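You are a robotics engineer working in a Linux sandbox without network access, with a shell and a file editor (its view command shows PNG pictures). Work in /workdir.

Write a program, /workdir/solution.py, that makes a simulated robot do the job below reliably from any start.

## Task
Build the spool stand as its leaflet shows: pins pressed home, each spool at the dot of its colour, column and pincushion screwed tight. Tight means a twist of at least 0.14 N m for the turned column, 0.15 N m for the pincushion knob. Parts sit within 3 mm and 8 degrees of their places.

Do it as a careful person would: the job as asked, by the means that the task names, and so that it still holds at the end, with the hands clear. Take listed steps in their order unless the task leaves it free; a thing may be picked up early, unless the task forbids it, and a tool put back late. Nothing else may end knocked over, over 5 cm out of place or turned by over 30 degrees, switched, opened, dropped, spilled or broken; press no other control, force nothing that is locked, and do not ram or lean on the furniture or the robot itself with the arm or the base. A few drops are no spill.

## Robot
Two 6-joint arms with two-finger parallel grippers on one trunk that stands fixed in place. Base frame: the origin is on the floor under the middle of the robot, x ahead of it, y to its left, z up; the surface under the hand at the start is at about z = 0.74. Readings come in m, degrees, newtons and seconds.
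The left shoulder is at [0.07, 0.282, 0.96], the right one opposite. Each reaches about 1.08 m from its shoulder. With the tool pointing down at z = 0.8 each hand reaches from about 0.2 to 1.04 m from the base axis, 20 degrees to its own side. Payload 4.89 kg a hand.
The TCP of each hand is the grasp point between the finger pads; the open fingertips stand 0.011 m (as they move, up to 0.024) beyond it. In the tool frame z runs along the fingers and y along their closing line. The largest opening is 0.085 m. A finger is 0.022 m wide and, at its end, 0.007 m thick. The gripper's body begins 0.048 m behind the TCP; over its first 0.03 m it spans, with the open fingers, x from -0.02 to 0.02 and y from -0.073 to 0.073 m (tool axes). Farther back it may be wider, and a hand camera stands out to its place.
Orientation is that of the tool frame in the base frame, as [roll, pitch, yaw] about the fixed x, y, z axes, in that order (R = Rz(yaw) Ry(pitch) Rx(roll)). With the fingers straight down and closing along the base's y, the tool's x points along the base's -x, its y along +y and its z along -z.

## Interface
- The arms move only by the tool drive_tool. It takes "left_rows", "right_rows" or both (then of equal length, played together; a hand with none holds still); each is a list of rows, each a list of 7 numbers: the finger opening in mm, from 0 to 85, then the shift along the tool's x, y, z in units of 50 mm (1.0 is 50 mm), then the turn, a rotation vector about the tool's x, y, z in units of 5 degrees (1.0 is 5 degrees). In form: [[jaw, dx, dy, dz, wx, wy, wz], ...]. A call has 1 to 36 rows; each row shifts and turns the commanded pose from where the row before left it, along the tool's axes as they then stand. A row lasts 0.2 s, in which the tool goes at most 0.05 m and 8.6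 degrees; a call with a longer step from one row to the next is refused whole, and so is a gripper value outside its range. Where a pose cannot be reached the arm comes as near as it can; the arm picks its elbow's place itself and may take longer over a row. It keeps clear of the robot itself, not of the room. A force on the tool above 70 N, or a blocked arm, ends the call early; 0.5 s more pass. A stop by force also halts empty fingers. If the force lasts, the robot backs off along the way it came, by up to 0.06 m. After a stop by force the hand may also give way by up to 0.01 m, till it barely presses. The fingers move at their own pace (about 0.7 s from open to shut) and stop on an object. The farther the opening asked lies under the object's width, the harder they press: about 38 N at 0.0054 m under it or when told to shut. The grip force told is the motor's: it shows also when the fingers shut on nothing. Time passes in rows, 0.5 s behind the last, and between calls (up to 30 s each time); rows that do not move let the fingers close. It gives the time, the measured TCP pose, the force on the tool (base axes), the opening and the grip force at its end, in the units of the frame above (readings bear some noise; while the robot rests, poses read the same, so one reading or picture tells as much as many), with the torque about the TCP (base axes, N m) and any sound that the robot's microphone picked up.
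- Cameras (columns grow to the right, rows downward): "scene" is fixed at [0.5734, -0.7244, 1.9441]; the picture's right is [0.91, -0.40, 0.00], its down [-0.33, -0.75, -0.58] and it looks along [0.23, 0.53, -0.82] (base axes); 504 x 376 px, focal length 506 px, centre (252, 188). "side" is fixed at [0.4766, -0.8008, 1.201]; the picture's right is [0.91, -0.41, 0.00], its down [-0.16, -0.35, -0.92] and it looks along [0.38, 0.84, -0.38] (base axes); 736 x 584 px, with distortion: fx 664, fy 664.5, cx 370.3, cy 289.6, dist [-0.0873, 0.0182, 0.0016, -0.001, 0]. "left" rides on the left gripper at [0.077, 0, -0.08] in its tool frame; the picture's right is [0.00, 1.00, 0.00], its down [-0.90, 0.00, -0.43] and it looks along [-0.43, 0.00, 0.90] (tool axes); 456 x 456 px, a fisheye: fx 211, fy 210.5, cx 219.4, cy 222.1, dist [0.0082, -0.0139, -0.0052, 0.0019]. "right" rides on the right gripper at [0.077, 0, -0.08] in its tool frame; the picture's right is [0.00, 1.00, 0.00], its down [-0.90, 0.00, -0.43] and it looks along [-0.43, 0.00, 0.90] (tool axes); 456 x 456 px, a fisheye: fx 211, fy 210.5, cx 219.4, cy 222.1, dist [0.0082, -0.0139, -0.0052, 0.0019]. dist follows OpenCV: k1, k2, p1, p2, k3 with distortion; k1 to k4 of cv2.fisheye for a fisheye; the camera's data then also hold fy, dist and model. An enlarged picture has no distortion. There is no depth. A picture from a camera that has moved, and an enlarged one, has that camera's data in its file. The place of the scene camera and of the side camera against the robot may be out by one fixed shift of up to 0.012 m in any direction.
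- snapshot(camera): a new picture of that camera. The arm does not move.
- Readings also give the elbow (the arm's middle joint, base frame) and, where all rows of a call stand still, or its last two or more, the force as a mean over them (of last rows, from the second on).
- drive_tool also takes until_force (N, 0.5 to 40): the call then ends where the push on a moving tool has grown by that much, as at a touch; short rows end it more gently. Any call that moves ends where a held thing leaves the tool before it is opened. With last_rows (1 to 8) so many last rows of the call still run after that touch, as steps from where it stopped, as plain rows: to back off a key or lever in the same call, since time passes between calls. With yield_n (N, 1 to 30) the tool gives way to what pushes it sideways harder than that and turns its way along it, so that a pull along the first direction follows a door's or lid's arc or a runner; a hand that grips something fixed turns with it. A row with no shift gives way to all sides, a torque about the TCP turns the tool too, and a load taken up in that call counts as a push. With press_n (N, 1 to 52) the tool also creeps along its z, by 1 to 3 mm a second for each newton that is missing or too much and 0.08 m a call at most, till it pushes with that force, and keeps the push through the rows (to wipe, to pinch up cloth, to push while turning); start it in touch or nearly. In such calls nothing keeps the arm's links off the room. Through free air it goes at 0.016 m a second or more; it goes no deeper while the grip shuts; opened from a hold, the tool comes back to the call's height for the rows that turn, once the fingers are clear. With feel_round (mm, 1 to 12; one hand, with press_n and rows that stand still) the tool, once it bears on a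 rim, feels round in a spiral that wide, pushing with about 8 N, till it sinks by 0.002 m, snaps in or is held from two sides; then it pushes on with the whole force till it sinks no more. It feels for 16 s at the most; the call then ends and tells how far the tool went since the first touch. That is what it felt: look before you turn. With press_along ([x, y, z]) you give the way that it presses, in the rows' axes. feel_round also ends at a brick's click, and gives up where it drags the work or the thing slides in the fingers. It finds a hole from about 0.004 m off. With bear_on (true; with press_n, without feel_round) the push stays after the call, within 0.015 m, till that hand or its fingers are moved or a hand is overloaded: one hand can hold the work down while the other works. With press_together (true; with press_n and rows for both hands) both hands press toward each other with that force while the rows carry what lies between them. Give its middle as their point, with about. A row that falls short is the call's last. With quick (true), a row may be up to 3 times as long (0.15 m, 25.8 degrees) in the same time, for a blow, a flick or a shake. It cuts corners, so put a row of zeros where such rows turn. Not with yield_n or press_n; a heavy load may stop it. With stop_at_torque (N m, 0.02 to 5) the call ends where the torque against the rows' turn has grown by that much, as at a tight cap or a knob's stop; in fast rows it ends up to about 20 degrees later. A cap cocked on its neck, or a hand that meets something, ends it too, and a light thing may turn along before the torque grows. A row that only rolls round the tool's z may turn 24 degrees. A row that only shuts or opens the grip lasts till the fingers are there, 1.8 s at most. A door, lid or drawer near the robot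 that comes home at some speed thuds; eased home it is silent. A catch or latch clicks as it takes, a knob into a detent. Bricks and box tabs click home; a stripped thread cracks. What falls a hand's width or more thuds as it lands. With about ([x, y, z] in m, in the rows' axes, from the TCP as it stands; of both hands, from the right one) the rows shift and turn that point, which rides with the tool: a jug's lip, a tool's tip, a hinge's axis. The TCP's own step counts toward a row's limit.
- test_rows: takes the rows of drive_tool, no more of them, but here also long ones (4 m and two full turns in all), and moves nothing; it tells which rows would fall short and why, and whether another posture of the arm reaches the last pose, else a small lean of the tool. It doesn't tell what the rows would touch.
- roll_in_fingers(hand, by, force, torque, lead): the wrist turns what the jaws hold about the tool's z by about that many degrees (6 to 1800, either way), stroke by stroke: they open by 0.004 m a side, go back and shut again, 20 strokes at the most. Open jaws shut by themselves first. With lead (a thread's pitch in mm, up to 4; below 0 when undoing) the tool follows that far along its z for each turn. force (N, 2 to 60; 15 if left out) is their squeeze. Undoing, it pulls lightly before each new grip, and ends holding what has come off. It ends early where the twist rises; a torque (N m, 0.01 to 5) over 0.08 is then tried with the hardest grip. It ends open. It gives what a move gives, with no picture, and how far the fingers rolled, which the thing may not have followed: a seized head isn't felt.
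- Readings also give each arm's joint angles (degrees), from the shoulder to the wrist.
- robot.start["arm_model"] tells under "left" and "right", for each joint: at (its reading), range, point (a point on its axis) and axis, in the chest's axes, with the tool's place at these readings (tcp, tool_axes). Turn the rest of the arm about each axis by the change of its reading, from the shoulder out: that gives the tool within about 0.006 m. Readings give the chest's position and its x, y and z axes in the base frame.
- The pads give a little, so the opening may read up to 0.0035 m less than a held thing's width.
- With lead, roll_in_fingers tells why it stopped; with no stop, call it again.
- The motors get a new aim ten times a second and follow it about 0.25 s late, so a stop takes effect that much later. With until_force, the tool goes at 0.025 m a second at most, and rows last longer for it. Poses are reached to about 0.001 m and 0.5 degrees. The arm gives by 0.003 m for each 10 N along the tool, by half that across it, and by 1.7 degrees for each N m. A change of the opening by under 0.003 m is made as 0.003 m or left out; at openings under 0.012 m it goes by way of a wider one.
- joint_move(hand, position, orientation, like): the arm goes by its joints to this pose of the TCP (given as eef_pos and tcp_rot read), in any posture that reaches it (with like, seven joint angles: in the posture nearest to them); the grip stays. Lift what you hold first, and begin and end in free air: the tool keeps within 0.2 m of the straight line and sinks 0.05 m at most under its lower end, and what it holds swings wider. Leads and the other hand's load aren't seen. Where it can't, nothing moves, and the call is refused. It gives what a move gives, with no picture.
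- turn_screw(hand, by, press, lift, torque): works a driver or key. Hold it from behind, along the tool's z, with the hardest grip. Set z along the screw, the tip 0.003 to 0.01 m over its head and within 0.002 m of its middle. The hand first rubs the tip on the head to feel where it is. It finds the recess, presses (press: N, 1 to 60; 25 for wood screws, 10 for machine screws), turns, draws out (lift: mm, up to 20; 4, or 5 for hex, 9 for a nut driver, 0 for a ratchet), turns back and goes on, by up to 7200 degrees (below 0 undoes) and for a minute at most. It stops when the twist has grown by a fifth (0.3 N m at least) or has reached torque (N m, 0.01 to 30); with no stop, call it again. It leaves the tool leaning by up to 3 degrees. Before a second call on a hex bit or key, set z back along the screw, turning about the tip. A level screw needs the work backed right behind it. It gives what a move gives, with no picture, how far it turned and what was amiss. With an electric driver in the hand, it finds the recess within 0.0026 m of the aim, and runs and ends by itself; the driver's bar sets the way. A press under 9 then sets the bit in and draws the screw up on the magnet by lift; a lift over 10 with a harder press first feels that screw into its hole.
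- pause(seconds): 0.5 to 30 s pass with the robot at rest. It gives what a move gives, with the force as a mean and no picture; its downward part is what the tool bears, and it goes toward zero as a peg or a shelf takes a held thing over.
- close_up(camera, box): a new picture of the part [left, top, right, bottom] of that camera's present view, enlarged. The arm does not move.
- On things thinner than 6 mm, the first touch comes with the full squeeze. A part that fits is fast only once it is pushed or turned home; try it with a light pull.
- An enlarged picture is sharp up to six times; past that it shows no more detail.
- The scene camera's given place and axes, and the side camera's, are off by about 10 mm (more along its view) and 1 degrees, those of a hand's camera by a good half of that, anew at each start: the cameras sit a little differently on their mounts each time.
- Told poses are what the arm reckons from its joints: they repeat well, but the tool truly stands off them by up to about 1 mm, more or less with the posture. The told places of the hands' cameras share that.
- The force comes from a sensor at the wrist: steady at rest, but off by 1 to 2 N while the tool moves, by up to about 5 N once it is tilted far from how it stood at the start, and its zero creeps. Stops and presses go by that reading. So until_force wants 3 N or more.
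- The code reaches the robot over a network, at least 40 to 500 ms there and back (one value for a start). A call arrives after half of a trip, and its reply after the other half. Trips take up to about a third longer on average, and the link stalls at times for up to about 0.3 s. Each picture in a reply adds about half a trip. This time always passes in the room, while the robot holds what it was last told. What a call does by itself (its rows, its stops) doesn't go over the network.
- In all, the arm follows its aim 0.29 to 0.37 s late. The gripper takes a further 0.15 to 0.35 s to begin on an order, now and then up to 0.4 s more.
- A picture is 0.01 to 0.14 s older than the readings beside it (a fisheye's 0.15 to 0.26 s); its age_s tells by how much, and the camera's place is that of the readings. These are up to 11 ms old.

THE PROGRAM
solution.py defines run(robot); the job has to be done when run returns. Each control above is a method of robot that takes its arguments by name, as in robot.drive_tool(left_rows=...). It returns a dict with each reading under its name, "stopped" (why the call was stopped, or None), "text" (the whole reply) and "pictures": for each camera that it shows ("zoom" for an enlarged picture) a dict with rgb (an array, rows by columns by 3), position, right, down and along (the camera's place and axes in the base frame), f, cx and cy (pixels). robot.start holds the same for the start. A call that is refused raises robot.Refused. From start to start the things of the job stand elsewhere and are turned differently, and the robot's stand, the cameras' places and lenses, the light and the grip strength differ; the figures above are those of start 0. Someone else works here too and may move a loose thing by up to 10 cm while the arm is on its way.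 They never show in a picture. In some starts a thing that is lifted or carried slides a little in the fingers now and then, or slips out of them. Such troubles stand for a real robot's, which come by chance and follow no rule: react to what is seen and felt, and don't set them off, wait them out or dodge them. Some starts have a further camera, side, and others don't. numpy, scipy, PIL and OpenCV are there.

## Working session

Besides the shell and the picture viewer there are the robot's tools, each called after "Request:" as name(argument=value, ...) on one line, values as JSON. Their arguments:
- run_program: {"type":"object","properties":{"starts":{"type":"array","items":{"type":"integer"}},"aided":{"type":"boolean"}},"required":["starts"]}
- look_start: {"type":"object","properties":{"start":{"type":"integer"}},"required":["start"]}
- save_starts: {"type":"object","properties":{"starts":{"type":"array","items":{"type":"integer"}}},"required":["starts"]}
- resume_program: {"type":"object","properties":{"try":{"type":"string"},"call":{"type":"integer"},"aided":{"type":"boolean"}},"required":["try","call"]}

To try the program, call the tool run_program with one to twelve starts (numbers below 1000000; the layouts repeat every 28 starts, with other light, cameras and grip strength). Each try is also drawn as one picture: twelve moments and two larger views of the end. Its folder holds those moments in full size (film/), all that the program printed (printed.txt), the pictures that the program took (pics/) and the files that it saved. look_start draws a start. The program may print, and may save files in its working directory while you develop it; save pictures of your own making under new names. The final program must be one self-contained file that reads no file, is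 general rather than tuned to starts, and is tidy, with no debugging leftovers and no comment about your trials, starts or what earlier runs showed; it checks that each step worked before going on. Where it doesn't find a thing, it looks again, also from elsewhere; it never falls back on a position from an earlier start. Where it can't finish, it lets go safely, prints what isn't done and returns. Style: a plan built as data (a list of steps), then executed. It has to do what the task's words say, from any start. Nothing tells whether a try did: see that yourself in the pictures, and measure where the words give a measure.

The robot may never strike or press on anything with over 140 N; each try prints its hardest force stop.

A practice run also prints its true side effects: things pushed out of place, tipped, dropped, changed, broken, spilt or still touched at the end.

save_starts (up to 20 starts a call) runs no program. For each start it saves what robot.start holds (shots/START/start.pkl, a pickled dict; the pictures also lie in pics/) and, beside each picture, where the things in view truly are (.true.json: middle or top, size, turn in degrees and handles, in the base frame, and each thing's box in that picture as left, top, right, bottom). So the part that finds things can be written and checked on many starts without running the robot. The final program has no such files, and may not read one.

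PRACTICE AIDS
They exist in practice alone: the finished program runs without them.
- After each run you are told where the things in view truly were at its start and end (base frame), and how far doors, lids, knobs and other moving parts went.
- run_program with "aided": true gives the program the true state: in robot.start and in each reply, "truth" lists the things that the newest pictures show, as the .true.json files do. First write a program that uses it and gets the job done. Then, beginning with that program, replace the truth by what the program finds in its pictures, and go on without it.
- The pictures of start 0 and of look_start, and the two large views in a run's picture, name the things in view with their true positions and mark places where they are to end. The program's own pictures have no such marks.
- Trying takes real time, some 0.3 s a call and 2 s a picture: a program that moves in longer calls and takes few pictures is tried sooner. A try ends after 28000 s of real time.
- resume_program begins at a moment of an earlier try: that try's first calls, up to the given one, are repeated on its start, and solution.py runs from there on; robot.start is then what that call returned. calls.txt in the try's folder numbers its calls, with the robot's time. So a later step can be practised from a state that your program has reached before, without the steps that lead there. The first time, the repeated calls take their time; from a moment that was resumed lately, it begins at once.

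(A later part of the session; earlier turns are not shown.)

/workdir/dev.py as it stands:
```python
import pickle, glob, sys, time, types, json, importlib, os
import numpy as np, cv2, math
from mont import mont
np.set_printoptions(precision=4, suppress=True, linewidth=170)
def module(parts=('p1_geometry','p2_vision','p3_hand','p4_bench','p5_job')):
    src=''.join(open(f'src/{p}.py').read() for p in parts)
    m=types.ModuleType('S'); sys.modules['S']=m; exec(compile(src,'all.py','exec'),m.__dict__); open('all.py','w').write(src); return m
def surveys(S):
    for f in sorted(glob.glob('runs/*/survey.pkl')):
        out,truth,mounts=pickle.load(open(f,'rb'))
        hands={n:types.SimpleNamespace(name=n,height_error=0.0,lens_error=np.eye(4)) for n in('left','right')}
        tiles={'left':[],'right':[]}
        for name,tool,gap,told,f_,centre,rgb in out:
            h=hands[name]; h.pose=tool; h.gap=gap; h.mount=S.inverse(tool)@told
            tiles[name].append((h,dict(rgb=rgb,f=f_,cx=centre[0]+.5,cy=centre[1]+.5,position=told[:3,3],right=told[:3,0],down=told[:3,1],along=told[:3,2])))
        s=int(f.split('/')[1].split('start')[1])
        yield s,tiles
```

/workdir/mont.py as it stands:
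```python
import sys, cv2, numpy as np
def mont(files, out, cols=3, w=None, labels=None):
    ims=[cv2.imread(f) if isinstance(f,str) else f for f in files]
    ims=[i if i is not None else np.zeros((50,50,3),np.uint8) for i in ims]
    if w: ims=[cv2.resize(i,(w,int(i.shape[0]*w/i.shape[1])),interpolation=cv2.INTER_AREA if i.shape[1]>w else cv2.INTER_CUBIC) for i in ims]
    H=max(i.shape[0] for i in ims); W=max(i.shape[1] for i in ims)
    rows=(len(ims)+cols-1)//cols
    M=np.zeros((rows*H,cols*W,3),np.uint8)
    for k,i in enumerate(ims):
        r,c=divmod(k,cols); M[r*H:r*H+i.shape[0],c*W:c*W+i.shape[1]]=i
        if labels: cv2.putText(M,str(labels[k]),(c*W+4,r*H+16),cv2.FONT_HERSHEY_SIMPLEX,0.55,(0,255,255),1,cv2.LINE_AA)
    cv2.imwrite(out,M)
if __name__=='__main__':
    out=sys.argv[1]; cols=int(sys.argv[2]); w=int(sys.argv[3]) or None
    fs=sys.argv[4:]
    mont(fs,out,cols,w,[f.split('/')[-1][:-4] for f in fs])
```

```bash
cd /workdir; sed -n 175,476p src/p1_geometry.py
```

```text
    elbow = shoulder(side) + UPPER_ARM * (ahead * math.sin(upper) + UP * math.cos(upper))
    knuckle = elbow + FOREARM * (ahead * math.sin(fore) + UP * math.cos(fore))
    link = ahead * math.cos(pitch) + UP * math.sin(pitch)
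    wrist = knuckle + WRIST_ASIDE * inward + WRIST_AHEAD * link
    z = math.cos(lean) * (ahead * math.sin(pitch) - UP * math.cos(pitch)) + math.sin(lean) * across
    axes = np.column_stack([-link, np.cross(link, z), z])
    tool = frame(axes, wrist + WRIST_TO_TCP * z) @ turn(z=-roll)
    links = [(shoulder(side) + 0.138 * inward, elbow + 0.138 * inward, 0.07),
             (elbow, knuckle, 0.055),
             (knuckle - 0.02 * inward, knuckle + WRIST_ASIDE * inward, 0.05),
             (wrist - (WRIST_AHEAD + 0.02) * link, wrist, 0.05),
             (wrist - 0.02 * z, wrist + 0.085 * z, 0.047)]
    return tool, links


# ---------------------------------------------------------------- the gripper

PAD_HALF_WIDTH = 11 * MM
WIDEST = 85 * MM


def fingertip(gap):
    """How far the fingertips stand beyond the TCP at this opening."""
    return 24.2 * MM - 57.15 * MM + math.sqrt((57.15 * MM) ** 2 - (gap / 2 - 5.3 * MM) ** 2)


def gripper_boxes(gap):
    """The gripper as boxes in the tool frame: (box, low or high corner, xyz)."""
    y, tip = gap / 2 / MM, fingertip(gap) / MM
    finger = [((-11, y, tip - 38), (11, y + 7, tip)),
              ((-8, y + 7, tip - 40), (8, y + 13, tip - 6)),
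              ((-20, y, -50), (20, y + 22, tip - 38)),
              ((-15, y + 20, -50), (15, y + 31, tip - 44))]
    other = [((a[0], -b[1], a[2]), (b[0], -a[1], b[2])) for a, b in finger]
    wide = max(58, y + 31)
    body = [((-20, -wide, -100), (20, wide, -48)),
            ((-37, -37, -160), (37, 37, -99)),
            ((-55, -18, -126), (-20, 18, -83)),
            ((30, -8, -130), (72, 8, -98)),
            ((64, -15, -118), (102, 15, -78))]
    return np.array(finger + other + body) * MM


# ---------------------------------------------------------------- solids

class Turned:
    """A solid of revolution about z.

    outline holds (z, radius, colour from there up); rings are the circles (z, radius) that
    show as edges; bore holds (z, radius) of a hole; face is the colour of the top.
    """

    def __init__(self, outline, rings, bore=((0, 0),), face=None, place=np.eye(4)):
        self.z, self.r = np.array([row[:2] for row in outline], float).T * MM
        self.colours = [row[2] if len(row) > 2 else None for row in outline]
        facets = np.vstack([[0, -1], np.column_stack([np.diff(self.z), -np.diff(self.r)]), [0, 1]])
        self.creases = [(z * MM, r * MM, None) for z, r in rings] + [
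            (z, r, facets[k:k + 2]) for k, (z, r) in enumerate(zip(self.z, self.r))
            if all(math.dist(ring, (z / MM, r / MM)) > 0.6 for ring in rings)]
        self.bore = np.array(bore, float).T * MM
        self.face, self.place = face, place
        self.middle = np.array([0, 0, (self.z[0] + self.z[-1]) / 2])
        self.radius = math.hypot(self.r.max(), (self.z[-1] - self.z[0]) / 2)

    def holds(self, points, skin=0.25 * MM):
        r, z = np.hypot(points[..., 0], points[..., 1]), points[..., 2]
        hole = np.interp(z, *self.bore)
        return ((z > self.z[0] + skin) & (z < self.z[-1] - skin)
                & (r < np.interp(z, self.z, self.r) - skin) & ((r > hole + skin) | (hole == 0)))

    def edges(self, eye):
        """Points on the rings and on the silhouette as seen from the eye, with their tangents."""
        points, tangents = [np.zeros((0, 3))], [np.zeros((0, 3))]
        for z, r, facets in self.creases:
            spokes = circle(int(np.clip(r / MM * 4, 16, 80)))
            if facets is not None:
                facing = np.column_stack([spokes @ eye - r, np.full(len(spokes), eye[2] - z)]) @ facets.T
                spokes = spokes[facing[:, 0] * facing[:, 1] < 0]
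            points.append(spokes * r + UP * z)
            tangents.append(np.cross(UP, spokes))
        for z0, z1, r0, r1 in zip(self.z, self.z[1:], self.r, self.r[1:]):
            if z1 - z0 < 0.5 * MM:
                continue
            count = int(np.clip((z1 - z0) / (0.8 * MM), 1, 30))
            z = z0 + (np.arange(count) + 0.5) / count * (z1 - z0)
            r, slope = np.interp(z, self.z, self.r), (r1 - r0) / (z1 - z0)
            grazing = (r + slope * (eye[2] - z)) / max(math.hypot(eye[0], eye[1]), 1e-6)
            z, r, grazing = (a[np.abs(grazing) < 1] for a in (z, r, grazing))
            for sign in (1, -1):
                angle = heading(eye) + sign * np.arccos(grazing)
                spokes = np.stack([np.cos(angle), np.sin(angle), 0 * angle], axis=1)
                points.append(spokes * r[:, None] + UP * z[:, None])
                tangents.append(unit(np.cross(spokes - UP * slope, eye - points[-1])))
        return np.concatenate(points), np.concatenate(tangents)

    def surface(self, step):
        """Patches of the surface as (points, normals, colour)."""
        profile = list(zip(self.z, self.r)) + [(self.z[-1], self.bore[1, -1])]
        for (z0, r0), (z1, r1), colour in zip(profile, profile[1:], self.colours[:-1] + [self.face]):
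            length = math.hypot(z1 - z0, r1 - r0)
            count = max(1, round(length / step))
            for share in (np.arange(count) + 0.5) / count if length > 0 else ():
                r = r0 + share * (r1 - r0)
                spokes = circle(max(8, int(2 * math.pi * r / step)))
                yield (spokes * r + UP * (z0 + share * (z1 - z0)),
                       (spokes * (z1 - z0) + UP * (r0 - r1)) / length, colour)

    def corners(self, step):
        return np.concatenate([circle(max(8, int(2 * math.pi * r / step))) * r + UP * z
                               for z, r in zip(self.z, self.r)])


class Block:
    """A box between two corners, in the frame place."""

    def __init__(self, low, high, colour=None, place=np.eye(4)):
        self.low, self.high = np.array(low) * MM, np.array(high) * MM
        self.colour, self.place = colour, place
        self.middle = (self.low + self.high) / 2
        self.radius = np.linalg.norm(self.high - self.low) / 2

    def holds(self, points, skin=0.25 * MM):
        return ((points > self.low + skin) & (points < self.high - skin)).all(axis=-1)

    def lattice(self, step, flat):
        """Points all over the box, with each axis in flat held at its two ends."""
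        ticks = [np.array([a, b]) if axis in flat else
                 a + (b - a) * (np.arange(n := max(1, round((b - a) / step))) + 0.5) / n
                 for axis, (a, b) in enumerate(zip(self.low, self.high))]
        return np.stack(np.meshgrid(*ticks), axis=-1).reshape(-1, 3)

    def edges(self, eye):
        lines = [self.lattice(self.radius / 25, {0, 1, 2} - {axis}) for axis in range(3)]
        return np.concatenate(lines), np.repeat(np.eye(3), [len(line) for line in lines], axis=0)

    def surface(self, step):
        for axis in range(3):
            points = self.lattice(step, {axis})
            yield points, np.sign(points - self.middle) * np.eye(3)[axis], self.colour

    def corners(self, step):
        return np.concatenate([self.lattice(step, {0, 1, 2} - {axis}) for axis in range(3)])


class Shape:
    """The solids of one kind of thing.

    leans are the angles (degrees from upright) at which it may rest, each looked for in the headings.
    A keyed shape is round but for its marks; bulk is a solid that counts for collisions but is not
    looked at. Turned end for end about the height waist, a shape looks much the same, but for the
    tip that stands out of its trunk.
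    """

    def __init__(self, solids, leans=(0,), headings=(0,), keyed=False, bulk=(), waist=None):
        self.solids, self.keyed, self.bulk, self.waist = solids, keyed, solids + list(bulk), waist
        self.middle = carry(solids[0].place, solids[0].middle)
        step = min(15 * MM, 4 * MM + max(solid.radius for solid in self.bulk) / 22)
        self.cloud = np.concatenate([carry(solid.place, points) for solid in self.bulk for points in
                                     [solid.corners(step)] + [patch[0] for patch in solid.surface(step)]])
        self.height = self.cloud[:, 2].max()
        self.radius = np.hypot(self.cloud[:, 0], self.cloud[:, 1]).max()
        self.extent = np.linalg.norm(self.cloud - self.middle, axis=1).max()
        self.grain = np.clip(self.extent / 28, 0.7 * MM, 3.5 * MM)
        shoulder_height = 2 * waist if waist else self.height / MM
        self.trunk = [Turned([(0, self.radius / MM), (shoulder_height, self.radius / MM)], [])]
        self.tip = np.outer(np.arange(shoulder_height + 5, self.height / MM - 14, 2), UP) * MM
        self.round = isinstance(solids[-1], Turned)
        self.rests = [[turn(z=degrees * DEG) @ self.rolled(shift(*-self.middle[:2]), 0, lean)
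                       for degrees in ((0,) if self.round and lean % 180 == 0 else headings)] for lean in leans]
        patches = [(carry(solid.place, points), normals @ solid.place[:3, :3].T, colour)
                   for solid in solids for points, normals, colour in solid.surface(solid.radius / 6) if colour]
        self.paint = {colour: tuple(np.concatenate([patch[k] for patch in patches if patch[2] == colour])
                                    for k in (0, 1))
                      for colour in dict.fromkeys(patch[2] for patch in patches)}

    def rolled(self, pose, x, y):
        """A pose tipped by so many degrees about the level axes, and resting on the same top."""
        pivot = shift(*carry(pose, self.middle))
        other = pivot @ turn(x * DEG, y * DEG) @ inverse(pivot) @ pose
        return raised(other, carry(pose, self.cloud)[:, 2].min() - carry(other, self.cloud)[:, 2].min())

    def variants(self, pose):
        """The poses whose outline is much like that of this one."""
        if askew(pose):
            return [self.rolled(pose, x, y) for x, y in itertools.product(range(-32, 33, 8), repeat=2)]
        if abs(pose[2, 2]) < 0.7:
            return swung(pose, shift(*carry(pose, self.middle)), np.arange(-12, 13, 2) * DEG)
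        return [pose @ turn(z=degrees * DEG) for degrees in range(0, 360, 5) if self.keyed]

    def freedom(self, pose):
        """How far a fit may shift and turn the shape where it rests in this pose."""
        if askew(pose):
            return np.array([5 * MM, 5 * MM, 1 * MM, 8 * DEG, 8 * DEG, 8 * DEG])
        has_heading = self.keyed or not self.round or abs(pose[2, 2]) < 0.7
        return np.array([5 * MM, 5 * MM, 0.5 * MM, 0, 0, 5 * DEG * has_heading])

    def readings(self, pose):
        """A pose, and the one that may be mistaken for it."""
        if self.waist is None or abs(pose[2, 2]) > 0.7:
            return [pose]
        return [pose, pose @ shift(z=2 * self.waist * MM) @ turn(x=math.pi)]


def around(radius, degrees, height=0.0):
    return turn(z=degrees * DEG) @ shift(radius * MM, 0, height * MM)


def reel(colour, radius, core, flange, height, bore, face, leans):
    return Shape([Turned(
        [(0, radius), (flange, radius), (flange + 0.01, core, colour), (height - flange - 0.01, core),
         (height - flange, radius), (height, radius)],
        [(0, radius), (flange + 0.1, core), (height - flange, radius), (height, radius), (height, bore + 1),
         (height - 1, bore)],
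        bore=[(0, bore + 1), (1, bore), (height - 1, bore), (height, bore + 1)], face=face)], leans, range(0, 360, 20))


# The x axis of the base points at its red dot, that of the deck at its thimble post.
DOT_DEGREES = {"red": 0, "yellow": 72, "green": 144, "blue": 216, "pink": 288}

BASE = Shape(
    [Turned([(0, 83.3, "walnut"), (22.4, 83.3), (24, 82)], [(0.5, 83.3), (22.4, 83.3)], face="walnut"),
     Turned([(24, 3.95), (36, 3.95), (37, 3)], [(37, 3)])]
    + [Turned([(24, 5.25), (24.1, 5.25)], [(24.1, 5.25)], face=colour, place=around(75.9, degrees))
       for colour, degrees in DOT_DEGREES.items()], keyed=True)
COLUMN = Shape([Turned(
    [(0, 15.8, "cherry"), (16, 15.8), (20, 12.9, "cherry"), (104, 12.9), (108, 15.8, "cherry"), (115.5, 15.8),
     (115.51, 5.9, "cherry"), (139.5, 5.9), (140.5, 4.9), (140.51, 3.85), (151.2, 3.85), (152, 3)],
    [(0, 15.8), (115.5, 15.8), (139.5, 5.9), (140.52, 3.85), (152, 3)])], (0, 90), range(0, 360, 12), waist=57.75)
PIN = Shape([Turned([(0, 2), (1, 2.95, "brass"), (69, 2.95, "gold"), (70, 2)], [(1, 2.95), (0, 2), (69, 2.95), (70, 2)],
                    face="gold")], (0, 90), range(0, 180, 6))
DECK = Shape(
    [Turned([(0, 57.8), (5.8, 57.8), (7.8, 55.8, "maple"), (7.81, 15), (25.8, 15)],
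            [(5.8, 57.8), (7.8, 55.8), (7.9, 15), (25.8, 15), (25.8, 6.3)], bore=[(0, 6.3)], face="maple"),
     Turned([(7.8, 6, "cherry"), (22, 6), (23.7, 4.5)], [(7.9, 6), (23.7, 4.5)], face="cherry", place=around(43, 0))]
    + [Turned([(7.8, 2.5), (20, 2.5), (22.8, 1.1)], [(7.9, 2.5), (22.8, 1.1)], place=around(43, degrees))
       for degrees in (120, 240)], keyed=True)
KNOB = Shape([Turned(
    [(0, 4), (0.01, 16, "cherry"), (4.7, 23.85, "cherry"), (17.8, 23.85)]
    + [(17.81 + 19.7 * math.sin(a * DEG), 23.3 * math.cos(a * DEG), "crimson") for a in range(0, 90, 5)],
    [(0, 4.8), (4.7, 23.85), (17.8, 23.85)])], (0, 90, 120, 150, 180), range(0, 360, 20))
SPOOLS = {colour: reel(colour, 15.95, 14.65, 4.1, 49.6, 3.5, "white", (0, 90, 65)) for colour in DOT_DEGREES}
BOBBIN = reel("purple", 10.3, 9.55, 0.9, 11.5, 3.05, None, (0, 90))
THIMBLE = Shape([Turned([(0, 9.95), (3.5, 9.25, "steel"), (18.8, 8.4, "steel"), (22.3, 5.95)],
                        [(0, 9.95), (0, 7), (22.3, 5.95)], face="steel")], (0, 90, 180), range(0, 360, 20))
RACK = Shape([Block((-22, -105, 0), (22, 105, 26), "slate")], headings=range(0, 180, 9))
RACK_SLOTS = [shift(0, y * MM, 6 * MM) for y in (-80, -40, 0, 40, 80)]
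LEANING = turn(y=30 * DEG)
LEAFLET = Shape(
    [Turned([(0, 34.5), (0.3, 34.5)], [(0.3, 34.5), (0.3, 23)], bore=[(0, 23)], face="walnut",
            place=LEANING @ shift(0, -136 * MM, 48 * MM) @ turn(y=-90 * DEG)),
     Block((0, -212.5, 0), (1, 212.5, 98), "white", LEANING)],
    headings=range(-30, 31, 4), bulk=[Block((0, -212.5, 98), (3, 212.5, 303), None, LEANING)])


class Thing:
    """Something on the table, in a hand or in the stand.

    seat is its pose on its host, or in the room if it has none, and None till it has been seen.
    A thing that is fast is pressed or screwed home; one that is upset may lie on its side,
    most likely near where it was lost.
    """

    def __init__(self, name, shape):
        self.name, self.shape = name, shape
        self.host, self.seat, self.fast, self.upset = None, None, False, False
        self.lost_at = np.array([0.75, 0.0, TABLE])

    @property
    def pose(self):
        if self.host is None:
            return self.seat
        return None if self.host.pose is None else self.host.pose @ self.seat

    @property
    def middle(self):
        return carry(self.pose, self.shape.middle)

    @property
    def loose(self):
        return self.host is None or isinstance(self.host, Thing) and self.host.shape is RACK

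    @property
    def rests(self):
        """The ways in which it may rest on a flat top."""
        return self.shape.rests[self.shape is PIN:] if self.upset else self.shape.rests[:1]

    def put(self, pose, host=None):
        self.host, self.seat = host, pose if host is None else inverse(host.pose) @ pose

    def centre_host(self):
        """Draws the host, on whose axle the thing sits, in under it."""
        pose, host = self.pose, self.host
        host.put(shift(*(pose - host.pose)[:2, 3]) @ host.pose)
        self.put(pose, host)

    def lose(self):
        if self.pose is not None:
            self.lost_at = self.middle
        self.host, self.seat, self.fast, self.upset = None, None, False, True

    def rides_on(self, other):
        return self.host is other or isinstance(self.host, Thing) and self.host.rides_on(other)
```

```bash
cd /workdir; cat src/devlog.py; cat mk.py t_ov.py
```

```text
# ---------------------------------------------------------------- development logging (not in the final program)
import time as _time, traceback as _tb, pickle as _pickle
np.set_printoptions(precision=1, suppress=True, linewidth=250)
_log = open("log.txt", "w", buffering=1)
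_state = dict(call=0, t=0.0, truth=[], pic=0, builder=None)
def L(*a): print(f"[{_state['call']} {_state['t']:.0f}s]", *a, file=_log)
class _Robot:
    def __init__(s, r): s.r, s.start, s.Refused = r, r.start, r.Refused
    def __getattr__(s, name):
        def call(**k):
            _state['call'] += 1
            r = getattr(s.r, name)(**k)
            _state['t'] = r.get('t', _state['t'])
            if r.get('truth'): _state['truth'] = r['truth']
            if name == 'drive_tool':
                h = 'left' if 'left_rows' in k else 'right'; rows = k[h + '_rows']
                o = {a: (round(b, 2) if isinstance(b, float) else b) for a, b in k.items() if not a.endswith('rows') and a != 'press_along'}
                extra = {a: b for a, b in r.items() if a not in s.start and a not in ('truth',) and 'allow' not in a and 'mean force' not in a}
                if o or r['stopped'] or extra or len(rows) <= 6:
                    L(f"    {h[0]} n{len(rows)}", o or '', np.array(r[h + '_eef_pos']) * 1000, 'roll', r[h + '_joint angles'][6], 'F', np.array(r.get(h + '_mean force', r[h + '_ft_force'])), 'Tz', r[h + '_ft_torque'][2], 'gap', round(r[h + '_finger_gap'] * 1000, 1), 'gf', r[h + '_grip_force'], (r['stopped'] or '')[:130], extra or '')
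            return r
        return call
def _overlay(view, thing, pose, name, others=()):
    k = 2 if view.size.max() < 700 else 1
    im = cv2.resize(view.rgb.astype(np.uint8)[:, :, ::-1], None, fx=k, fy=k, interpolation=cv2.INTER_CUBIC)
    p, _ = view.outline(bodies_of(thing.shape.solids, pose), [*view.fingers, *bulk_of(others)])
    for q in view.project(p):
        x, y = np.round((q + .5) * k - .5).astype(int)
        if 0 <= y < im.shape[0] and 0 <= x < im.shape[1]: im[y:y + k, x:x + k] = (255, 255, 0)
    cv2.imwrite(f"v{_state['call']:04d}_{name}_{thing.name.replace(' ', '')}.jpg", im, [cv2.IMWRITE_JPEG_QUALITY, 88])
def _truth(thing, pose=None):
    pose = thing.pose if pose is None else pose
    key = dict(knob='pincushion', pin='spool pin', bobbin='full bobbin').get(thing.name.split()[0], thing.name.split()[0] + (' quilt' if 'spool' in thing.name else ''))
    c = [((np.array(t['centre']) - carry(pose, [0, 0, thing.shape.height / 2])) * 1000, t) for t in _state['truth'] if key in t['name']]
    if not c: return ''
    d, t = min(c, key=lambda e: np.linalg.norm(e[0]))
    return f"truth-est {d}" + (f" yaw {t['yaw']} est {heading(pose[:, 0]) / DEG:.1f}" if thing.shape.keyed else '') + (f" tilt {t['tilt']}" if t['tilt'] else '')
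def _wrap(owner, name, before=None, after=None):
    f = getattr(owner, name); static = isinstance(vars(owner)[name], staticmethod)
    def g(*a, **k):
        memo = before(*a, **k) if before else None
        r = f(*a, **k)
        if after: after(r, memo, *a, **k)
        return r
    setattr(owner, name, staticmethod(g) if static else g)
_refine = refine
def refine(*a, **k):
    r = _refine(*a, **k); _state['share'] = r[1]
    return r
def _moved(thing, old):
    ref = thing.host.pose if isinstance(thing.host, Hand) else np.eye(4)
    d = ref[:3, :3].T @ (thing.middle - carry(old, thing.shape.middle)) * 1000
    w = ref[:3, :3].T @ old[:3, :3] @ rotation_between(old, thing.pose) / DEG
    return f"moved {d} turned {w} at {thing.middle * 1000}"
def _after_fit(r, old, bench, view, thing, *a, **k):
    held = isinstance(thing.host, Hand)
    L(f"  fit {thing.name}{' in hand' * held} share {_state['share']:.2f}", _moved(thing, _state['held'] if held else old), _truth(thing))
    _overlay(view, thing, thing.pose, 'fit', bench.others(thing))
_wrap(Bench, 'fit', lambda b, v, t, *a, **k: t.pose, _after_fit)
_wrap(Builder, 'sight_load', lambda b, h: _state.update(held=h.load.pose))
_settle = settle
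def settle(view, covered, thing, pose, reach, others):
    score, new = _settle(view, covered, thing, pose, reach, others)
    if view.size.max() < 700:
        L(f"  settle {thing.name} score {score:.2f} moved {(new - pose)[:3, 3] * 1000} at {carry(new, thing.shape.middle) * 1000}", _truth(thing, new))
        _overlay(view, thing, new, 'set')
    return score, new
_wrap(Bench, 'recognise', None, lambda r, m, b, views, t, anew: L(f"  recognise {t.name} {r[0]:.2f}", '' if r[1] is None else f"{carry(r[1], t.shape.middle) * 1000} tipped {tipped(r[1])} {_truth(t, r[1])}"))
_wrap(Hand, 'panorama', None, lambda v, m, h: cv2.imwrite(f"v{_state['call']:04d}_pano.jpg", v.rgb.astype(np.uint8)[::-1, ::-1, ::-1]))
_wrap(Bench, 'calibrate', None, lambda r, m, b, h: L('calibrated', h.name, h.lens_error[:3, 3] * 1000, rotation_between(np.eye(4), h.lens_error) / DEG * 10, round(h.height_error * 1000, 2), b.things['base'].pose[:3, 3] * 1000))
_HAND = ('height_error', 'lens_error', 'table_colour', 'force_zero', 'torque_zero', 'aim', 'pose', 'opening', 'gap', 'roll', 'mount', 'parked', 'force', 'torque', 'heard', 'arrivals')
def _dump(b, fresh, prefix='s', ahead=0):
    st = dict(step=_state.get('step', 0), fresh=fresh, things={n: (t.host and t.host.name, t.seat, t.fast, t.upset) for n, t in b.bench.things.items()},
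              hands={h.name: dict({k: getattr(h, k) for k in _HAND}, load=h.load and h.load.name, grasp=h.grasp and dict(vars(h.grasp)),
                                  fisheye=dict(f=h.fisheye['f'], cx=h.fisheye['cx'], cy=h.fisheye['cy'], rgb=range(456))) for h in b.bench.hands})
    _pickle.dump(dict(st, looker=_state.get('looker')), open(f"{prefix}{_state['call'] + ahead:04d}.pkl", 'wb'))
_wrap(Hand, 'look', lambda h, *a: (_state.update(looker=h.name), _dump(_state['builder'], True, 'p', 1)))
_wrap(Hand, 'panorama', lambda h: (_state.update(looker=h.name), _dump(_state['builder'], True, 'p', 6)))
def _restore(robot, st):
    b = Builder.__new__(Builder); bench = b.bench = Bench.__new__(Bench); bench.hands = []
    bench.things = {name: Thing(name, shape) for name, shape in THINGS.items()}
    bench.detours = itertools.cycle(25 * MM * circle(7)[[4, 1, 5, 2, 6, 3, 0]])
    for name, side in (('left', 1), ('right', -1)):
        h = Hand.__new__(Hand); vars(h).update(st['hands'][name], robot=robot, name=name, side=side)
        h.load, h.grasp = h.load and bench.things[h.load], h.grasp and Grasp(**h.grasp); bench.hands.append(h)
    hosts = dict(bench.things, left=bench.hands[0], right=bench.hands[1])
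    for n, (host, seat, fast, *upset) in st['things'].items():
        t = bench.things[n]; t.host, t.seat, t.fast, t.upset = host and hosts[host], seat, fast, any(upset)
    b.calibrated = set(bench.hands); bench.sides = [-0.44, 0.44] + [t.pose[1, 3] for t in bench.others()]
    return b
_wrap(Builder, 'attempt', lambda b, step, fresh: _state.update(builder=b, step=[s is step for s in PLAN].index(True)))
_wrap(Builder, 'perform', lambda b, s: (L('STEP', s.part), _dump(b, True)))
_wrap(Builder, 'prepare', lambda b: (L('PREPARE'), _dump(b, False)))
_wrap(Builder, 'take', lambda b, m: L(' take', m.thing.name, m.hand.name, 'slant', m.grasp.slant, 'for', m.step.joint, b.bench.seat_of(m.step)[:3, 3] * 1000))
_wrap(Builder, 'release', lambda b, h, pose, host: L(' release', h.load.name, 'at', pose[:3, 3] * 1000))
_wrap(Builder, 'caught', None, lambda r, m, h: L('   caught', r, h.force))
def _left(r, m, b, mv):
    if _state.get('left') != _state['call']: L('      left', round(r * 1000, 1))
    _state['left'] = _state['call']
_wrap(Builder, 'left_to_go', None, _left)
_init = Trouble.__init__
def _trouble(s, *a): L('TROUBLE', *a); _init(s, *a)
Trouble.__init__ = _trouble
_DROPS = {}
def _traced(name):
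    f = getattr(Builder, name)
    def g(*a):
        try: return f(*a)
        except Trouble: raise
        except Exception: L('EXCEPTION', _tb.format_exc()); raise
    setattr(Builder, name, g)
_traced('perform'); _traced('prepare')
_drive = Hand.drive
def _drive_dropping(hand, poses, *a, **k):
    poses = list(poses)
    if hand.load and hand.load.name in _DROPS and len(poses) > 6 and not a and not k:
        n = int(len(poses) * _DROPS.pop(hand.load.name)); L('INJECTED DROP', hand.load.name)
        _drive(hand, poses[:n], rest=0); hand.opening = hand.gap + 15 * MM; _drive(hand, poses[n:n + 1], rest=3); hand.opening = 0.0
        return _drive(hand, [], rest=1)
    return _drive(hand, poses, *a, **k)
Hand.drive = _drive_dropping
_run, _RESUME, _INJECT = run, None, 0
def run(robot):
    t = _time.time()
    if _INJECT:
        rng = np.random.default_rng(int(abs(robot.start['left_eef_pos'][1]) * 1e4))
        pool = [s.part for s in PLAN[1:]]
        for name in rng.choice(pool, _INJECT, replace=False): _DROPS[str(name)] = rng.uniform(0.15, 0.9)
        L('will drop', _DROPS)
    try:
        if _RESUME:
            st = _pickle.loads(__import__('base64').b64decode(_RESUME[1])); _state['call'] = _RESUME[0]
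            b = _restore(_Robot(robot), st)
            for k, step in list(enumerate(PLAN))[st['step']:_RESUME[2]]:
                if not b.attempt(step, fresh=st['fresh'] or k > st['step']): print('Not done', step.part); break
            b.withdraw()
        else: _run(_Robot(robot))
    except Exception: L(_tb.format_exc()); print(_tb.format_exc()[-700:])
    L('END real', round(_time.time() - t), 'cpu', round(_time.process_time()))
_wrap(Builder, 'check_heading', None, lambda r, m, b, h, s: L(' aligned', round(heading(b.bench.things['deck'].seat[:, 0]) / DEG, 1)))
import sys, glob, cv2
from mont import mont
# mk.py cols size run:call[:name] ...
cols,size=int(sys.argv[1]),int(sys.argv[2]); ims=[]
for a in sys.argv[3:]:
    run,calls=a.split(':')[:2]; name=(a.split(':')+[''])[2]
    d=glob.glob(f'runs/*{run}')[-1] if not run.isdigit() else sorted(glob.glob(f'runs/*_start{run}'))[-1]
    for c in calls.split(','):
        for f in sorted(glob.glob(f'{d}/v{int(c):04d}_*{name}*.jpg'))[-1:]:
            im=cv2.imread(f); k=size/max(im.shape[:2]); im=cv2.resize(im,None,fx=k,fy=k,interpolation=cv2.INTER_AREA)
            cv2.putText(im,f'{run} {f.split("/")[-1][1:-4]}',(4,16),0,.5,(255,255,255),1); ims.append(im)
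mont(ims,'tmp/m.jpg',cols)
from shot import *
ims=[]
for a in sys.argv[1:]:
    run,call,name=a.split(':'); call=int(call); name=name.replace('_',' ')
    b,h,v=shot(run,call); t=b.bench.things[name]; o=b.bench.others(t)
    sc,p=S.settle(v,v.covered([]),t,t.pose,.014,o)
    im=v.rgb.astype(np.uint8)[:,:,::-1].copy(); k=480/max(im.shape[:2]); im=cv2.resize(im,None,fx=k,fy=k,interpolation=cv2.INTER_CUBIC)
    for P,c in ((p,(255,255,0)),):
        pts,_=v.outline(S.bodies_of(t.shape.solids,P),v.fingers)
        for q in v.project(pts):
            x,y=((q+.5)*k).astype(int)
            if 0<=y<im.shape[0] and 0<=x<im.shape[1]: im[y,x]=c
    c=np.zeros((480,480,3),np.uint8); c[:im.shape[0],:im.shape[1]]=im[:480,:480]
    cv2.putText(c,f'{run[-3:]}:{call} {name} {sc:.2f}',(5,18),0,.6,(0,0,255),2); ims.append(c)
while len(ims)%3: ims.append(0*ims[0])
cv2.imwrite('tmp/m.jpg',np.vstack([np.hstack(ims[i:i+3]) for i in range(0,len(ims),3)]),[1,90])
```

```bash
cd /workdir; W=170 ./lg 026_start626 572 620; W=170 ./lg 026_start626 738 920 | grep -v "settle thimble score 0.[12]\|recognise [^t]\|fit base" | head -90
```

```text
[572 1447s] fit bobbin 2 share 0.90 moved [0.2 0.3 0.4] turned [-0.1 0.1 0. ] at [729.3 -49.8 892.8] 
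[572 1447s] STEP thimble
[572 1447s] take thimble right slant -30 for stand [640. 120. 740.]
[574 1454s] settle thimble score 0.57 moved [ 0.3 -2.8 -0.3] at [976.9 -43.5 750.9] 
[575 1455s] r n3 [971.5 -48.3 827.9] roll -31.0 F [0.3 1.3 0. ] Tz -0.05 gap 31.4 
[576 1456s] r n3 [971.4 -48.2 827.9] roll -31.0 F [0.4 1.5 0.3] Tz -0.02 gap 31.4 
[577 1460s] r n14 {until_force: 5} [971.4 -48. 768.2] roll -31.0 F [0. 1.6 0.1] Tz -0.07 gap 31.4 
[578 1461s] r n1 [971.4 -48. 768.3] roll -31.0 F [0. 1.6 0.2] Tz -0.08 gap 18.9 
[579 1463s] r n5 [971.6 -48. 797.9] roll -31.0 F [-0.5 1.2 -0.3] Tz -0.11 gap 18.9 
[580 1466s] r n22 [812.6 71.4 946.1] roll -14.4 F [ 0.3 1.1 -0.4] Tz -0.07 gap 0.0 STOP11 the held thing left the tool; the commanded pose is now the measured one {heard:
[580 1466s] TROUBLE the thimble slipped out of the fingers
[580 1466s] PREPARE
[581 1468s] r n1 [812.5 71.7 946.5] roll -14.5 F [ 0.3 1.3 -0.1] Tz -0.05 gap 19.8 
[585 1482s] l n1 [ 488.1 235.2 1180.2] roll 7.8 F [-0.6 -0.7 -0.3] Tz 0.01 gap 85.1 
[594 1492s] r n1 [ 487.9 -235.1 1179. ] roll 7.7 F [0.2 0.8 0.8] Tz -0.06 gap 85.1 
[600 1492s] recognise leaflet 1.00 [1118.9 -274. 779.3] tipped 0 
[600 1492s] fit base share 0.80 moved [-0.2 0.5 0. ] turned [ 0. 0. -0.1] at [748.5 -11.3 752.2] 
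[600 1492s] recognise base 1.00 [748.5 -11.3 752.2] tipped 0 
[600 1492s] recognise rack 1.00 [757.6 251.4 752.4] tipped 0 
[603 1532s] settle thimble score 0.48 moved [ 0.4 -0.3 0. ] at [913.4 162.9 749.7] 
[603 1532s] settle thimble score 0.34 moved [ 1.1 0.5 -0.1] at [910.9 160.4 751. ] 
[603 1532s] settle thimble score 0.25 moved [ 3.2 -1.1 -0. ] at [911.1 160.7 749.6] 
[603 1532s] recognise thimble 1.00 [913.4 162.9 749.7] tipped 90 
[603 1532s] STEP thimble
[603 1532s] take thimble left slant 90 for stand [649.9 114.9 749.7]
[605 1539s] settle thimble score 0.30 moved [-6. -1.8 0.2] at [908.8 161.4 749.9] 
[606 1540s] l n3 [901.6 159.2 825.3] roll 25.1 F [-0.1 -0.3 0.4] Tz -0.01 gap 33.3 
[607 1542s] l n3 [901.6 159.2 825.3] roll 25.1 F [-0.1 -0.4 0.5] Tz -0.01 gap 33.3 
[608 1546s] l n15 {until_force: 5} [901.9 159.3 765.3] roll 25.1 F [-0.4 -0.3 0.3] Tz 0.0 gap 33.3 
[609 1547s] l n1 [901.9 159.3 765.4] roll 25.1 F [-0.5 -0.3 0.3] Tz 0.01 gap 23.0 
[610 1549s] l n5 [901.7 159.3 795.5] roll 25.1 F [-0.5 -0.4 0.2] Tz -0.03 gap 23.0 
[612 1554s] fit thimble in hand share 0.53 moved [ 2.7 -0.5 0.6] turned [-0. 0.5 -0. ] at [640.7 122.3 784.2] 
[613 1556s] l n3 [642.4 123.4 796.2] roll -102.9 F [ 0.6 -0.2 0.8] Tz 0.0 gap 23.0 
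[614 1558s] l n3 [642.4 123.4 796.3] roll -102.9 F [ 0.6 -0.1 0.9] Tz 0.0 gap 23.0 
[615 1561s] l n15 {until_force: 4} [642.5 123.2 765.4] roll -102.9 F [0.4 0.2 1.4] Tz 0.0 gap 23.0 STOP13 force
[615 1561s] left -0.3
[615 1561s] release thimble at [649.9 114.9 749.7]
[616 1562s] l n1 [642.4 123.1 765.4] roll -102.9 F [0. 0.6 0.9] Tz -0.01 gap 33.3 
[617 1564s] take thimble right slant -30 for stand [610. 120. 740.]
[620 1581s] settle thimble score 0.23 moved [-7.3 -3.7 0. ] at [632.7 116.2 749.7] 
[620 1581s] TROUBLE the thimble is not where it was
[620 1581s] PREPARE
[739 1944s] fit deck share 0.78 moved [-0. -0.4 0. ] turned [0. 0. 2.7] at [748.7 -12. 892.1] 
[740 1946s] l n3 [791.8 -7.6 973.7] roll 26.5 F [-0.3 -0.1 -0. ] Tz 0.0 gap 32.0 
[741 1947s] l n3 [791.7 -7.7 973.7] roll 26.5 F [-0.3 0.1 0.2] Tz 0.0 gap 32.0 
[742 1951s] l n14 {until_force: 5} [791.8 -7.5 913.5] roll 26.5 F [-0.2 0.4 0.5] Tz 0.02 gap 32.0 
[743 1952s] l n1 [792.2 -7.8 913.6] roll 26.6 F [ 0.9 -0.6 0.4] Tz 0.03 gap 12.5 
[744 1954s] l n1 [791.1 -7.4 913.7] roll 26.6 F [ 0.2 -0.2 0.4] Tz 0.01 gap 32.0 
[744 1954s] TROUBLE the fingers missed the thimble
[744 1954s] PREPARE
[746 1961s] l n1 [ 458.3 260.4 1179.6] roll 4.4 F [-0.6 -0.8 -0.2] Tz 0.06 gap 84.8 
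[763 2006s] settle thimble score 0.33 moved [ 0.9 2.7 -0.1] at [623.4 109.2 751.1] 
[763 2006s] settle thimble score 0.30 moved [-4. -5.5 0.1] at [633.1 107.3 749.8] 
[763 2006s] settle thimble score 0.32 moved [ 3.3 -0.7 0. ] at [624.4 108.1 751.2] 
[763 2006s] settle thimble score 0.36 moved [-0.5 -0.8 -0.1] at [632.2 106.9 749.6] 
[764 2010s] l n6 [585.6 32.3 905.1] roll 14.6 F [ 0.4 -0.8 0.6] Tz -0.03 gap 84.8 
[765 2010s] settle thimble score 0.36 moved [ 0.1 -0.4 -0.1] at [631.9 107.9 749.5] 
[765 2010s] settle thimble score 0.31 moved [ 2.8 -0.3 0. ] at [623.3 105.7 751.2] 
[765 2010s] settle thimble score 0.30 moved [ 1.7 10.1 0. ] at [623.5 105.7 751.2] 
[768 2025s] recognise thimble 0.00 
[787 2078s] settle thimble score 0.36 moved [ 2.4 -2.7 -0.1] at [623.9 105. 751.1] 
[787 2078s] settle thimble score 0.36 moved [ 0.6 -0.7 -0.1] at [623.9 105.1 751.1] 
[787 2078s] settle thimble score 0.33 moved [-0.6 -1.6 -0.1] at [632. 106.5 749.6] 
[787 2078s] settle thimble score 0.35 moved [-0. -0.8 0.2] at [632.1 106.8 749.9] 
[790 2093s] settle thimble score 0.31 moved [-0.5 -7.5 0. ] at [493.6 -26.4 749.7] 
[790 2093s] settle thimble score 0.30 moved [-0.3 0.4 0. ] at [495.5 28.1 749.7] 
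[793 2107s] settle thimble score 0.39 moved [ 0.9 -1.9 -0. ] at [624.8 106.5 751.1] 
[793 2107s] settle thimble score 0.39 moved [ 1.1 -0.3 -0. ] at [625.7 106.2 751.1] 
[793 2107s] settle thimble score 0.35 moved [ 0.8 -1.3 0. ] at [631.7 106. 749.7] 
[793 2107s] recognise thimble 1.00 [624.8 106.5 751.1] tipped 180 
[793 2107s] STEP thimble
[793 2107s] take thimble left slant 135 for stand [620.4 206. 749.7]
[795 2118s] settle thimble score 0.32 moved [-17. 14.1 -0.1] at [607.8 120.6 751.1] 
[795 2118s] TROUBLE the thimble lies otherwise than it seemed to
[795 2118s] PREPARE
[797 2124s] l n1 [ 506.4 271. 1180.4] roll 2.3 F [-0.2 -0.8 -0.2] Tz 0.02 gap 84.8 
[811 2132s] recognise thimble 1.00 [623.8 119.1 751.1] tipped 180 
[811 2132s] STEP thimble
[811 2132s] take thimble left slant 135 for stand [620.4 206. 749.7]
[814 2149s] settle thimble score 0.37 moved [-14.2 1.3 -0.1] at [609.6 120.4 750.9] 
[815 2150s] l n3 [602. 122.5 826.3] roll 1.1 F [-0.9 -1.4 0.1] Tz 0.18 gap 30.4 
[816 2152s] l n3 [602.1 122.5 826.4] roll 1.1 F [-0.7 -1.7 0. ] Tz 0.18 gap 30.4 
[817 2156s] l n15 {until_force: 5} [602.2 122.2 764.9] roll 1.1 F [-1.2 -1.5 -0.7] Tz 0.2 gap 30.4 
[818 2157s] l n1 [602.2 122.2 764.9] roll 1.1 F [-1.1 -1.6 -0.7] Tz 0.16 gap 0.0 
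[819 2159s] l n1 [602.1 122.2 764.9] roll 1.1 F [-1. -1.7 -0.7] Tz 0.19 gap 30.7 
[819 2159s] TROUBLE the fingers missed the thimble
[819 2159s] PREPARE
[821 2166s] l n1 [ 468. 239.8 1179.2] roll 7.5 F [-1.3 -1.3 0.1] Tz 0.08 gap 84.8 
[838 2213s] settle thimble score 0.36 moved [ 1.7 -3.1 0.2] at [625.4 106.8 751.3] 
[838 2213s] settle thimble score 0.36 moved [ 0.7 -1.2 0.2] at [625.3 106.8 751.3] 
[838 2213s] settle thimble score 0.35 moved [-4.4 -5.8 0. ] at [634.1 109.5 749.7] 
[838 2213s] settle thimble score 0.37 moved [ 1.2 -1.5 0. ] at [633.8 109. 749.7] 
[839 2217s] l n6 [586.2 35.3 905.6] roll 14.5 F [0.6 0.1 0.4] Tz 0.03 gap 84.8 
[840 2217s] settle thimble score 0.30 moved [ 2.1 -1. -0. ] at [624.1 107.7 751.1] 
[840 2217s] settle thimble score 0.35 moved [ 1.4 -0.5 -0.1] at [633.6 109.1 749.6] 
[840 2217s] settle thimble score 0.32 moved [ 1.8 0.6 -0. ] at [625.2 106.8 751.1] 
[842 2222s] recognise thimble 0.00 
[860 2268s] settle thimble score 0.34 moved [ 2.7 -3.6 0.1] at [625.8 105.3 751.3] 
[860 2268s] settle thimble score 0.34 moved [ 1.7 -2.4 -0. ] at [626.1 105.1 751.1] 
[860 2268s] settle thimble score 0.34 moved [ 1.3 -1. -0.1] at [633.2 108.4 749.6] 
[860 2268s] settle thimble score 0.37 moved [-4.8 -6. -0.1] at [633.7 109.1 749.6] 
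[863 2282s] settle thimble score 0.31 moved [-1.2 -9.1 -0. ] at [493.3 -36.7 749.7] 
[866 2296s] settle thimble score 0.35 moved [ 1. -1.8 0.1] at [633.4 107.8 749.8] 
[866 2296s] settle thimble score 0.31 moved [ 3.3 -2.9 -0. ] at [626.8 105.2 751.1] 
[866 2296s] settle thimble score 0.35 moved [ 1.7 -0. -0.2] at [634. 108.5 749.5] 
[866 2296s] settle thimble score 0.32 moved [2.9 4.3 0. ] at [626.7 105.1 751.2] 
[866 2296s] recognise thimble 0.00 
[886 2356s] settle thimble score 0.34 moved [2.3 2.5 0.1] at [1086.2 56.8 749.7] 
[886 2356s] settle thimble score 0.30 moved [ 2.6 -1.2 -0. ] at [1097. 71. 751.1] 
[886 2356s] settle thimble score 0.30 moved [ 0.8 -0.1 0. ] at [1097.3 71.6 751.2] 
[889 2370s] recognise thimble 0.00 
[908 2418s] settle thimble score 0.35 moved [ 1.6 -2.4 0.1] at [624.7 106.5 751.2] 
[908 2418s] settle thimble score 0.36 moved [ 0.8 -0.2 -0. ] at [625.2 107.3 751.1] 
[908 2418s] settle thimble score 0.34 moved [-1.2 -1.1 -0.1] at [633.1 108.3 749.5] 
[908 2418s] EXCEPTION Traceback (most recent call last):
[909 2426s] END real 5311 cpu 793
```

```bash
cd /workdir; python mk.py 4 380 626:574,603,605,612,620,643,735; ls runs/026_start626/v0[6-9]*set_thimble* | tr '\n' ' ' | sed 's/runs.026_start626.//g'
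```

```text
v0603_set_thimble.jpg v0605_set_thimble.jpg v0620_set_thimble.jpg v0641_set_thimble.jpg v0643_set_thimble.jpg v0661_set_thimble.jpg v0664_set_thimble.jpg v0667_set_thimble.jpg v0685_set_thimble.jpg v0687_set_thimble.jpg v0690_set_thimble.jpg v0708_set_thimble.jpg v0711_set_thimble.jpg v0714_set_thimble.jpg v0733_set_thimble.jpg v0735_set_thimble.jpg v0737_set_thimble.jpg v0763_set_thimble.jpg v0765_set_thimble.jpg v0768_set_thimble.jpg v0787_set_thimble.jpg v0790_set_thimble.jpg v0793_set_thimble.jpg v0795_set_thimble.jpg v0814_set_thimble.jpg v0838_set_thimble.jpg v0840_set_thimble.jpg v0842_set_thimble.jpg v0860_set_thimble.jpg v0863_set_thimble.jpg v0866_set_thimble.jpg v0886_set_thimble.jpg v0889_set_thimble.jpg v0908_set_thimble.jpg 
```

View /workdir/tmp/m.jpg

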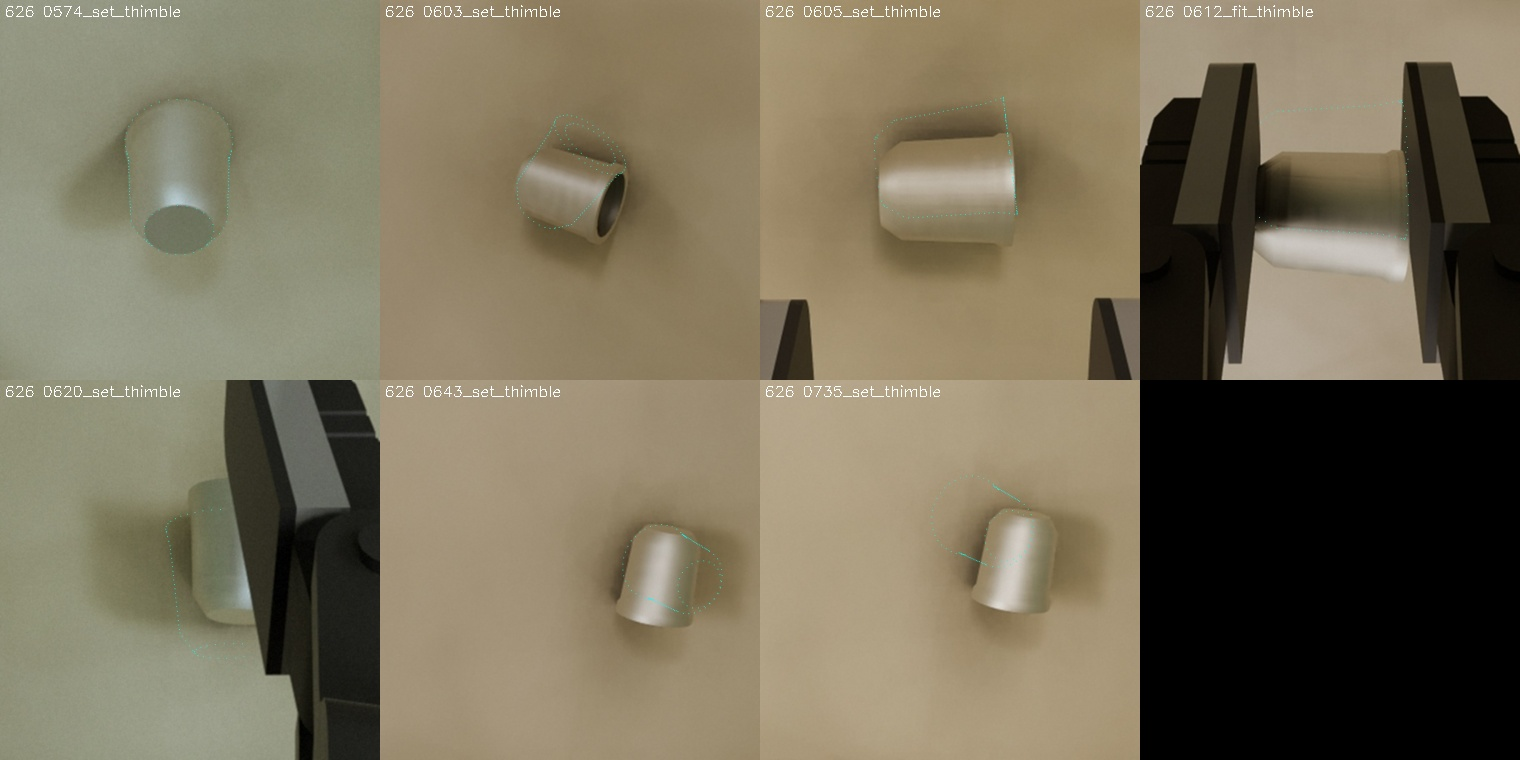

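```bash
cd /workdir; cat shot.py; W=200 ./lg 026_start626 908 909 | tail -3; grep -A25 EXCEPTION runs/026_start626/log.txt | head -70; cat t_th2.py | head -40
```

```text
"""Exact replay of a picture with the state that the program had when it took it."""
from dev import *; import replay, re, functools
S=replay.devmodule(); MM=S.MM; DEG=S.DEG
def rundir(start): return sorted(glob.glob(f'runs/*_start{start}'))[-1][5:]
def shot(start,call,pano=False):
    run=rundir(start) if isinstance(start,int) else start
    st=pickle.load(open(f'runs/{run}/p{call:04d}.pkl','rb')); b=S._restore(None,st); h=b.bench.hands[st['looker']=='right']
    F=replay.files(run)
    v=S.View(S.stitched([replay.load(F[c]) for c in range(call-5,call+1)]) if pano else replay.load(F[call]),h)
    if h.table_colour is None: h.table_colour=v.median(S.grid(np.arange(0.58,1,0.015),np.arange(-0.4,0.4,0.025),[S.TABLE]))
    h.look=lambda *a:v
    return b,h,v
def lines(pattern,batch='012'):
    for d in sorted(glob.glob(f'runs/{batch}_start*')):
        for l in open(d+'/log.txt'):
            m=re.match(r'\[(\d+) \d+s\] +(.*)',l)
            if m and (q:=re.match(pattern,m[2])): yield d[5:],int(m[1]),q
[908 2418s] settle thimble score 0.25 moved [-0.9 0.8 -0. ] at [626.1 100.3 751.1] 
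[908 2418s] EXCEPTION Traceback (most recent call last):
[909 2426s] END real 5311 cpu 793
[643 1648s] EXCEPTION Traceback (most recent call last):
  File "solution.py", line 1966, in g
    try: return f(*a)
                ~^^^^
  File "solution.py", line 1900, in g
    r = f(*a, **k)
  File "solution.py", line 1555, in prepare
    bench.survey(anew=bool(waiting))
    ~~~~~~~~~~~~^^^^^^^^^^^^^^^^^^^^
  File "solution.py", line 1211, in survey
    score, pose = self.recognise(views, thing, anew)
                  ~~~~~~~~~~~~~~^^^^^^^^^^^^^^^^^^^^
  File "solution.py", line 1900, in g
    r = f(*a, **k)
  File "solution.py", line 1147, in recognise
    return self.track_down(views, thing)
           ~~~~~~~~~~~~~~~^^^^^^^^^^^^^^
  File "solution.py", line 1157, in track_down
    score, pose = best_of(self.findings(self.close_views(spot, thing.shape.extent), thing, fallen=True))
                                        ~~~~~~~~~~~~~~~~^^^^^^^^^^^^^^^^^^^^^^^^^^
  File "solution.py", line 1178, in close_views
    for roll, tool in self.vantages(hand, spot):
                      ~~~~~~~~~~~~~^^^^^^^^^^^^
  File "solution.py", line 1169, in vantages
    joints = joints_for(hand.side, tool, spare=15 * MM)
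  File "solution.py", line 154, in joints_for
--
[908 2418s] EXCEPTION Traceback (most recent call last):
  File "solution.py", line 1966, in g
    try: return f(*a)
                ~^^^^
  File "solution.py", line 1900, in g
    r = f(*a, **k)
  File "solution.py", line 1555, in prepare
    bench.survey(anew=bool(waiting))
    ~~~~~~~~~~~~^^^^^^^^^^^^^^^^^^^^
  File "solution.py", line 1211, in survey
    score, pose = self.recognise(views, thing, anew)
                  ~~~~~~~~~~~~~~^^^^^^^^^^^^^^^^^^^^
  File "solution.py", line 1900, in g
    r = f(*a, **k)
  File "solution.py", line 1147, in recognise
    return self.track_down(views, thing)
           ~~~~~~~~~~~~~~~^^^^^^^^^^^^^^
  File "solution.py", line 1157, in track_down
    score, pose = best_of(self.findings(self.close_views(spot, thing.shape.extent), thing, fallen=True))
                                        ~~~~~~~~~~~~~~~~^^^^^^^^^^^^^^^^^^^^^^^^^^
  File "solution.py", line 1178, in close_views
    for roll, tool in self.vantages(hand, spot):
                      ~~~~~~~~~~~~~^^^^^^^^^^^^
  File "solution.py", line 1169, in vantages
    joints = joints_for(hand.side, tool, spare=15 * MM)
  File "solution.py", line 154, in joints_for
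from t_det import *
leaf={}
for s,t in surveys(S):
    vs=views_of(s,t,True); tt=true_things(s); known=[]
    for n,sh,P in tt:
        if n!='thimble':
            k=S.Thing(n,sh); k.pose=P
            if n=='column': k.pose=S.search(vs,k,[],[S.carry(P,sh.middle)[:2]],.06)[1]
            known.append(k)
        else: T=P
    k=S.Thing('leaflet',S.LEAFLET); k.pose=S.search(vs[1:],k,[],[(x,y) for x in(1.1,1.2) for y in(-.4,-.25,-.1)],.15)[1]; known.append(k)
    spots=[(x,y) for x in np.arange(0.6,1.26,.1) for y in np.arange(-0.6,0.61,.1)]
    th=S.Thing('thimble',S.THIMBLE); line=''
    for i in range(3):
        sc,P=S.search(vs,th,known,spots,.1)
        if P is None: break
        line+=f'{sc:.2f} {S.distance(P,T)*1000:.0f}mm {P[:2,3].round(2)}; '; k=S.Thing('x',S.KNOB); k.pose=P; known.append(k)
    print(s,line,flush=True)
```

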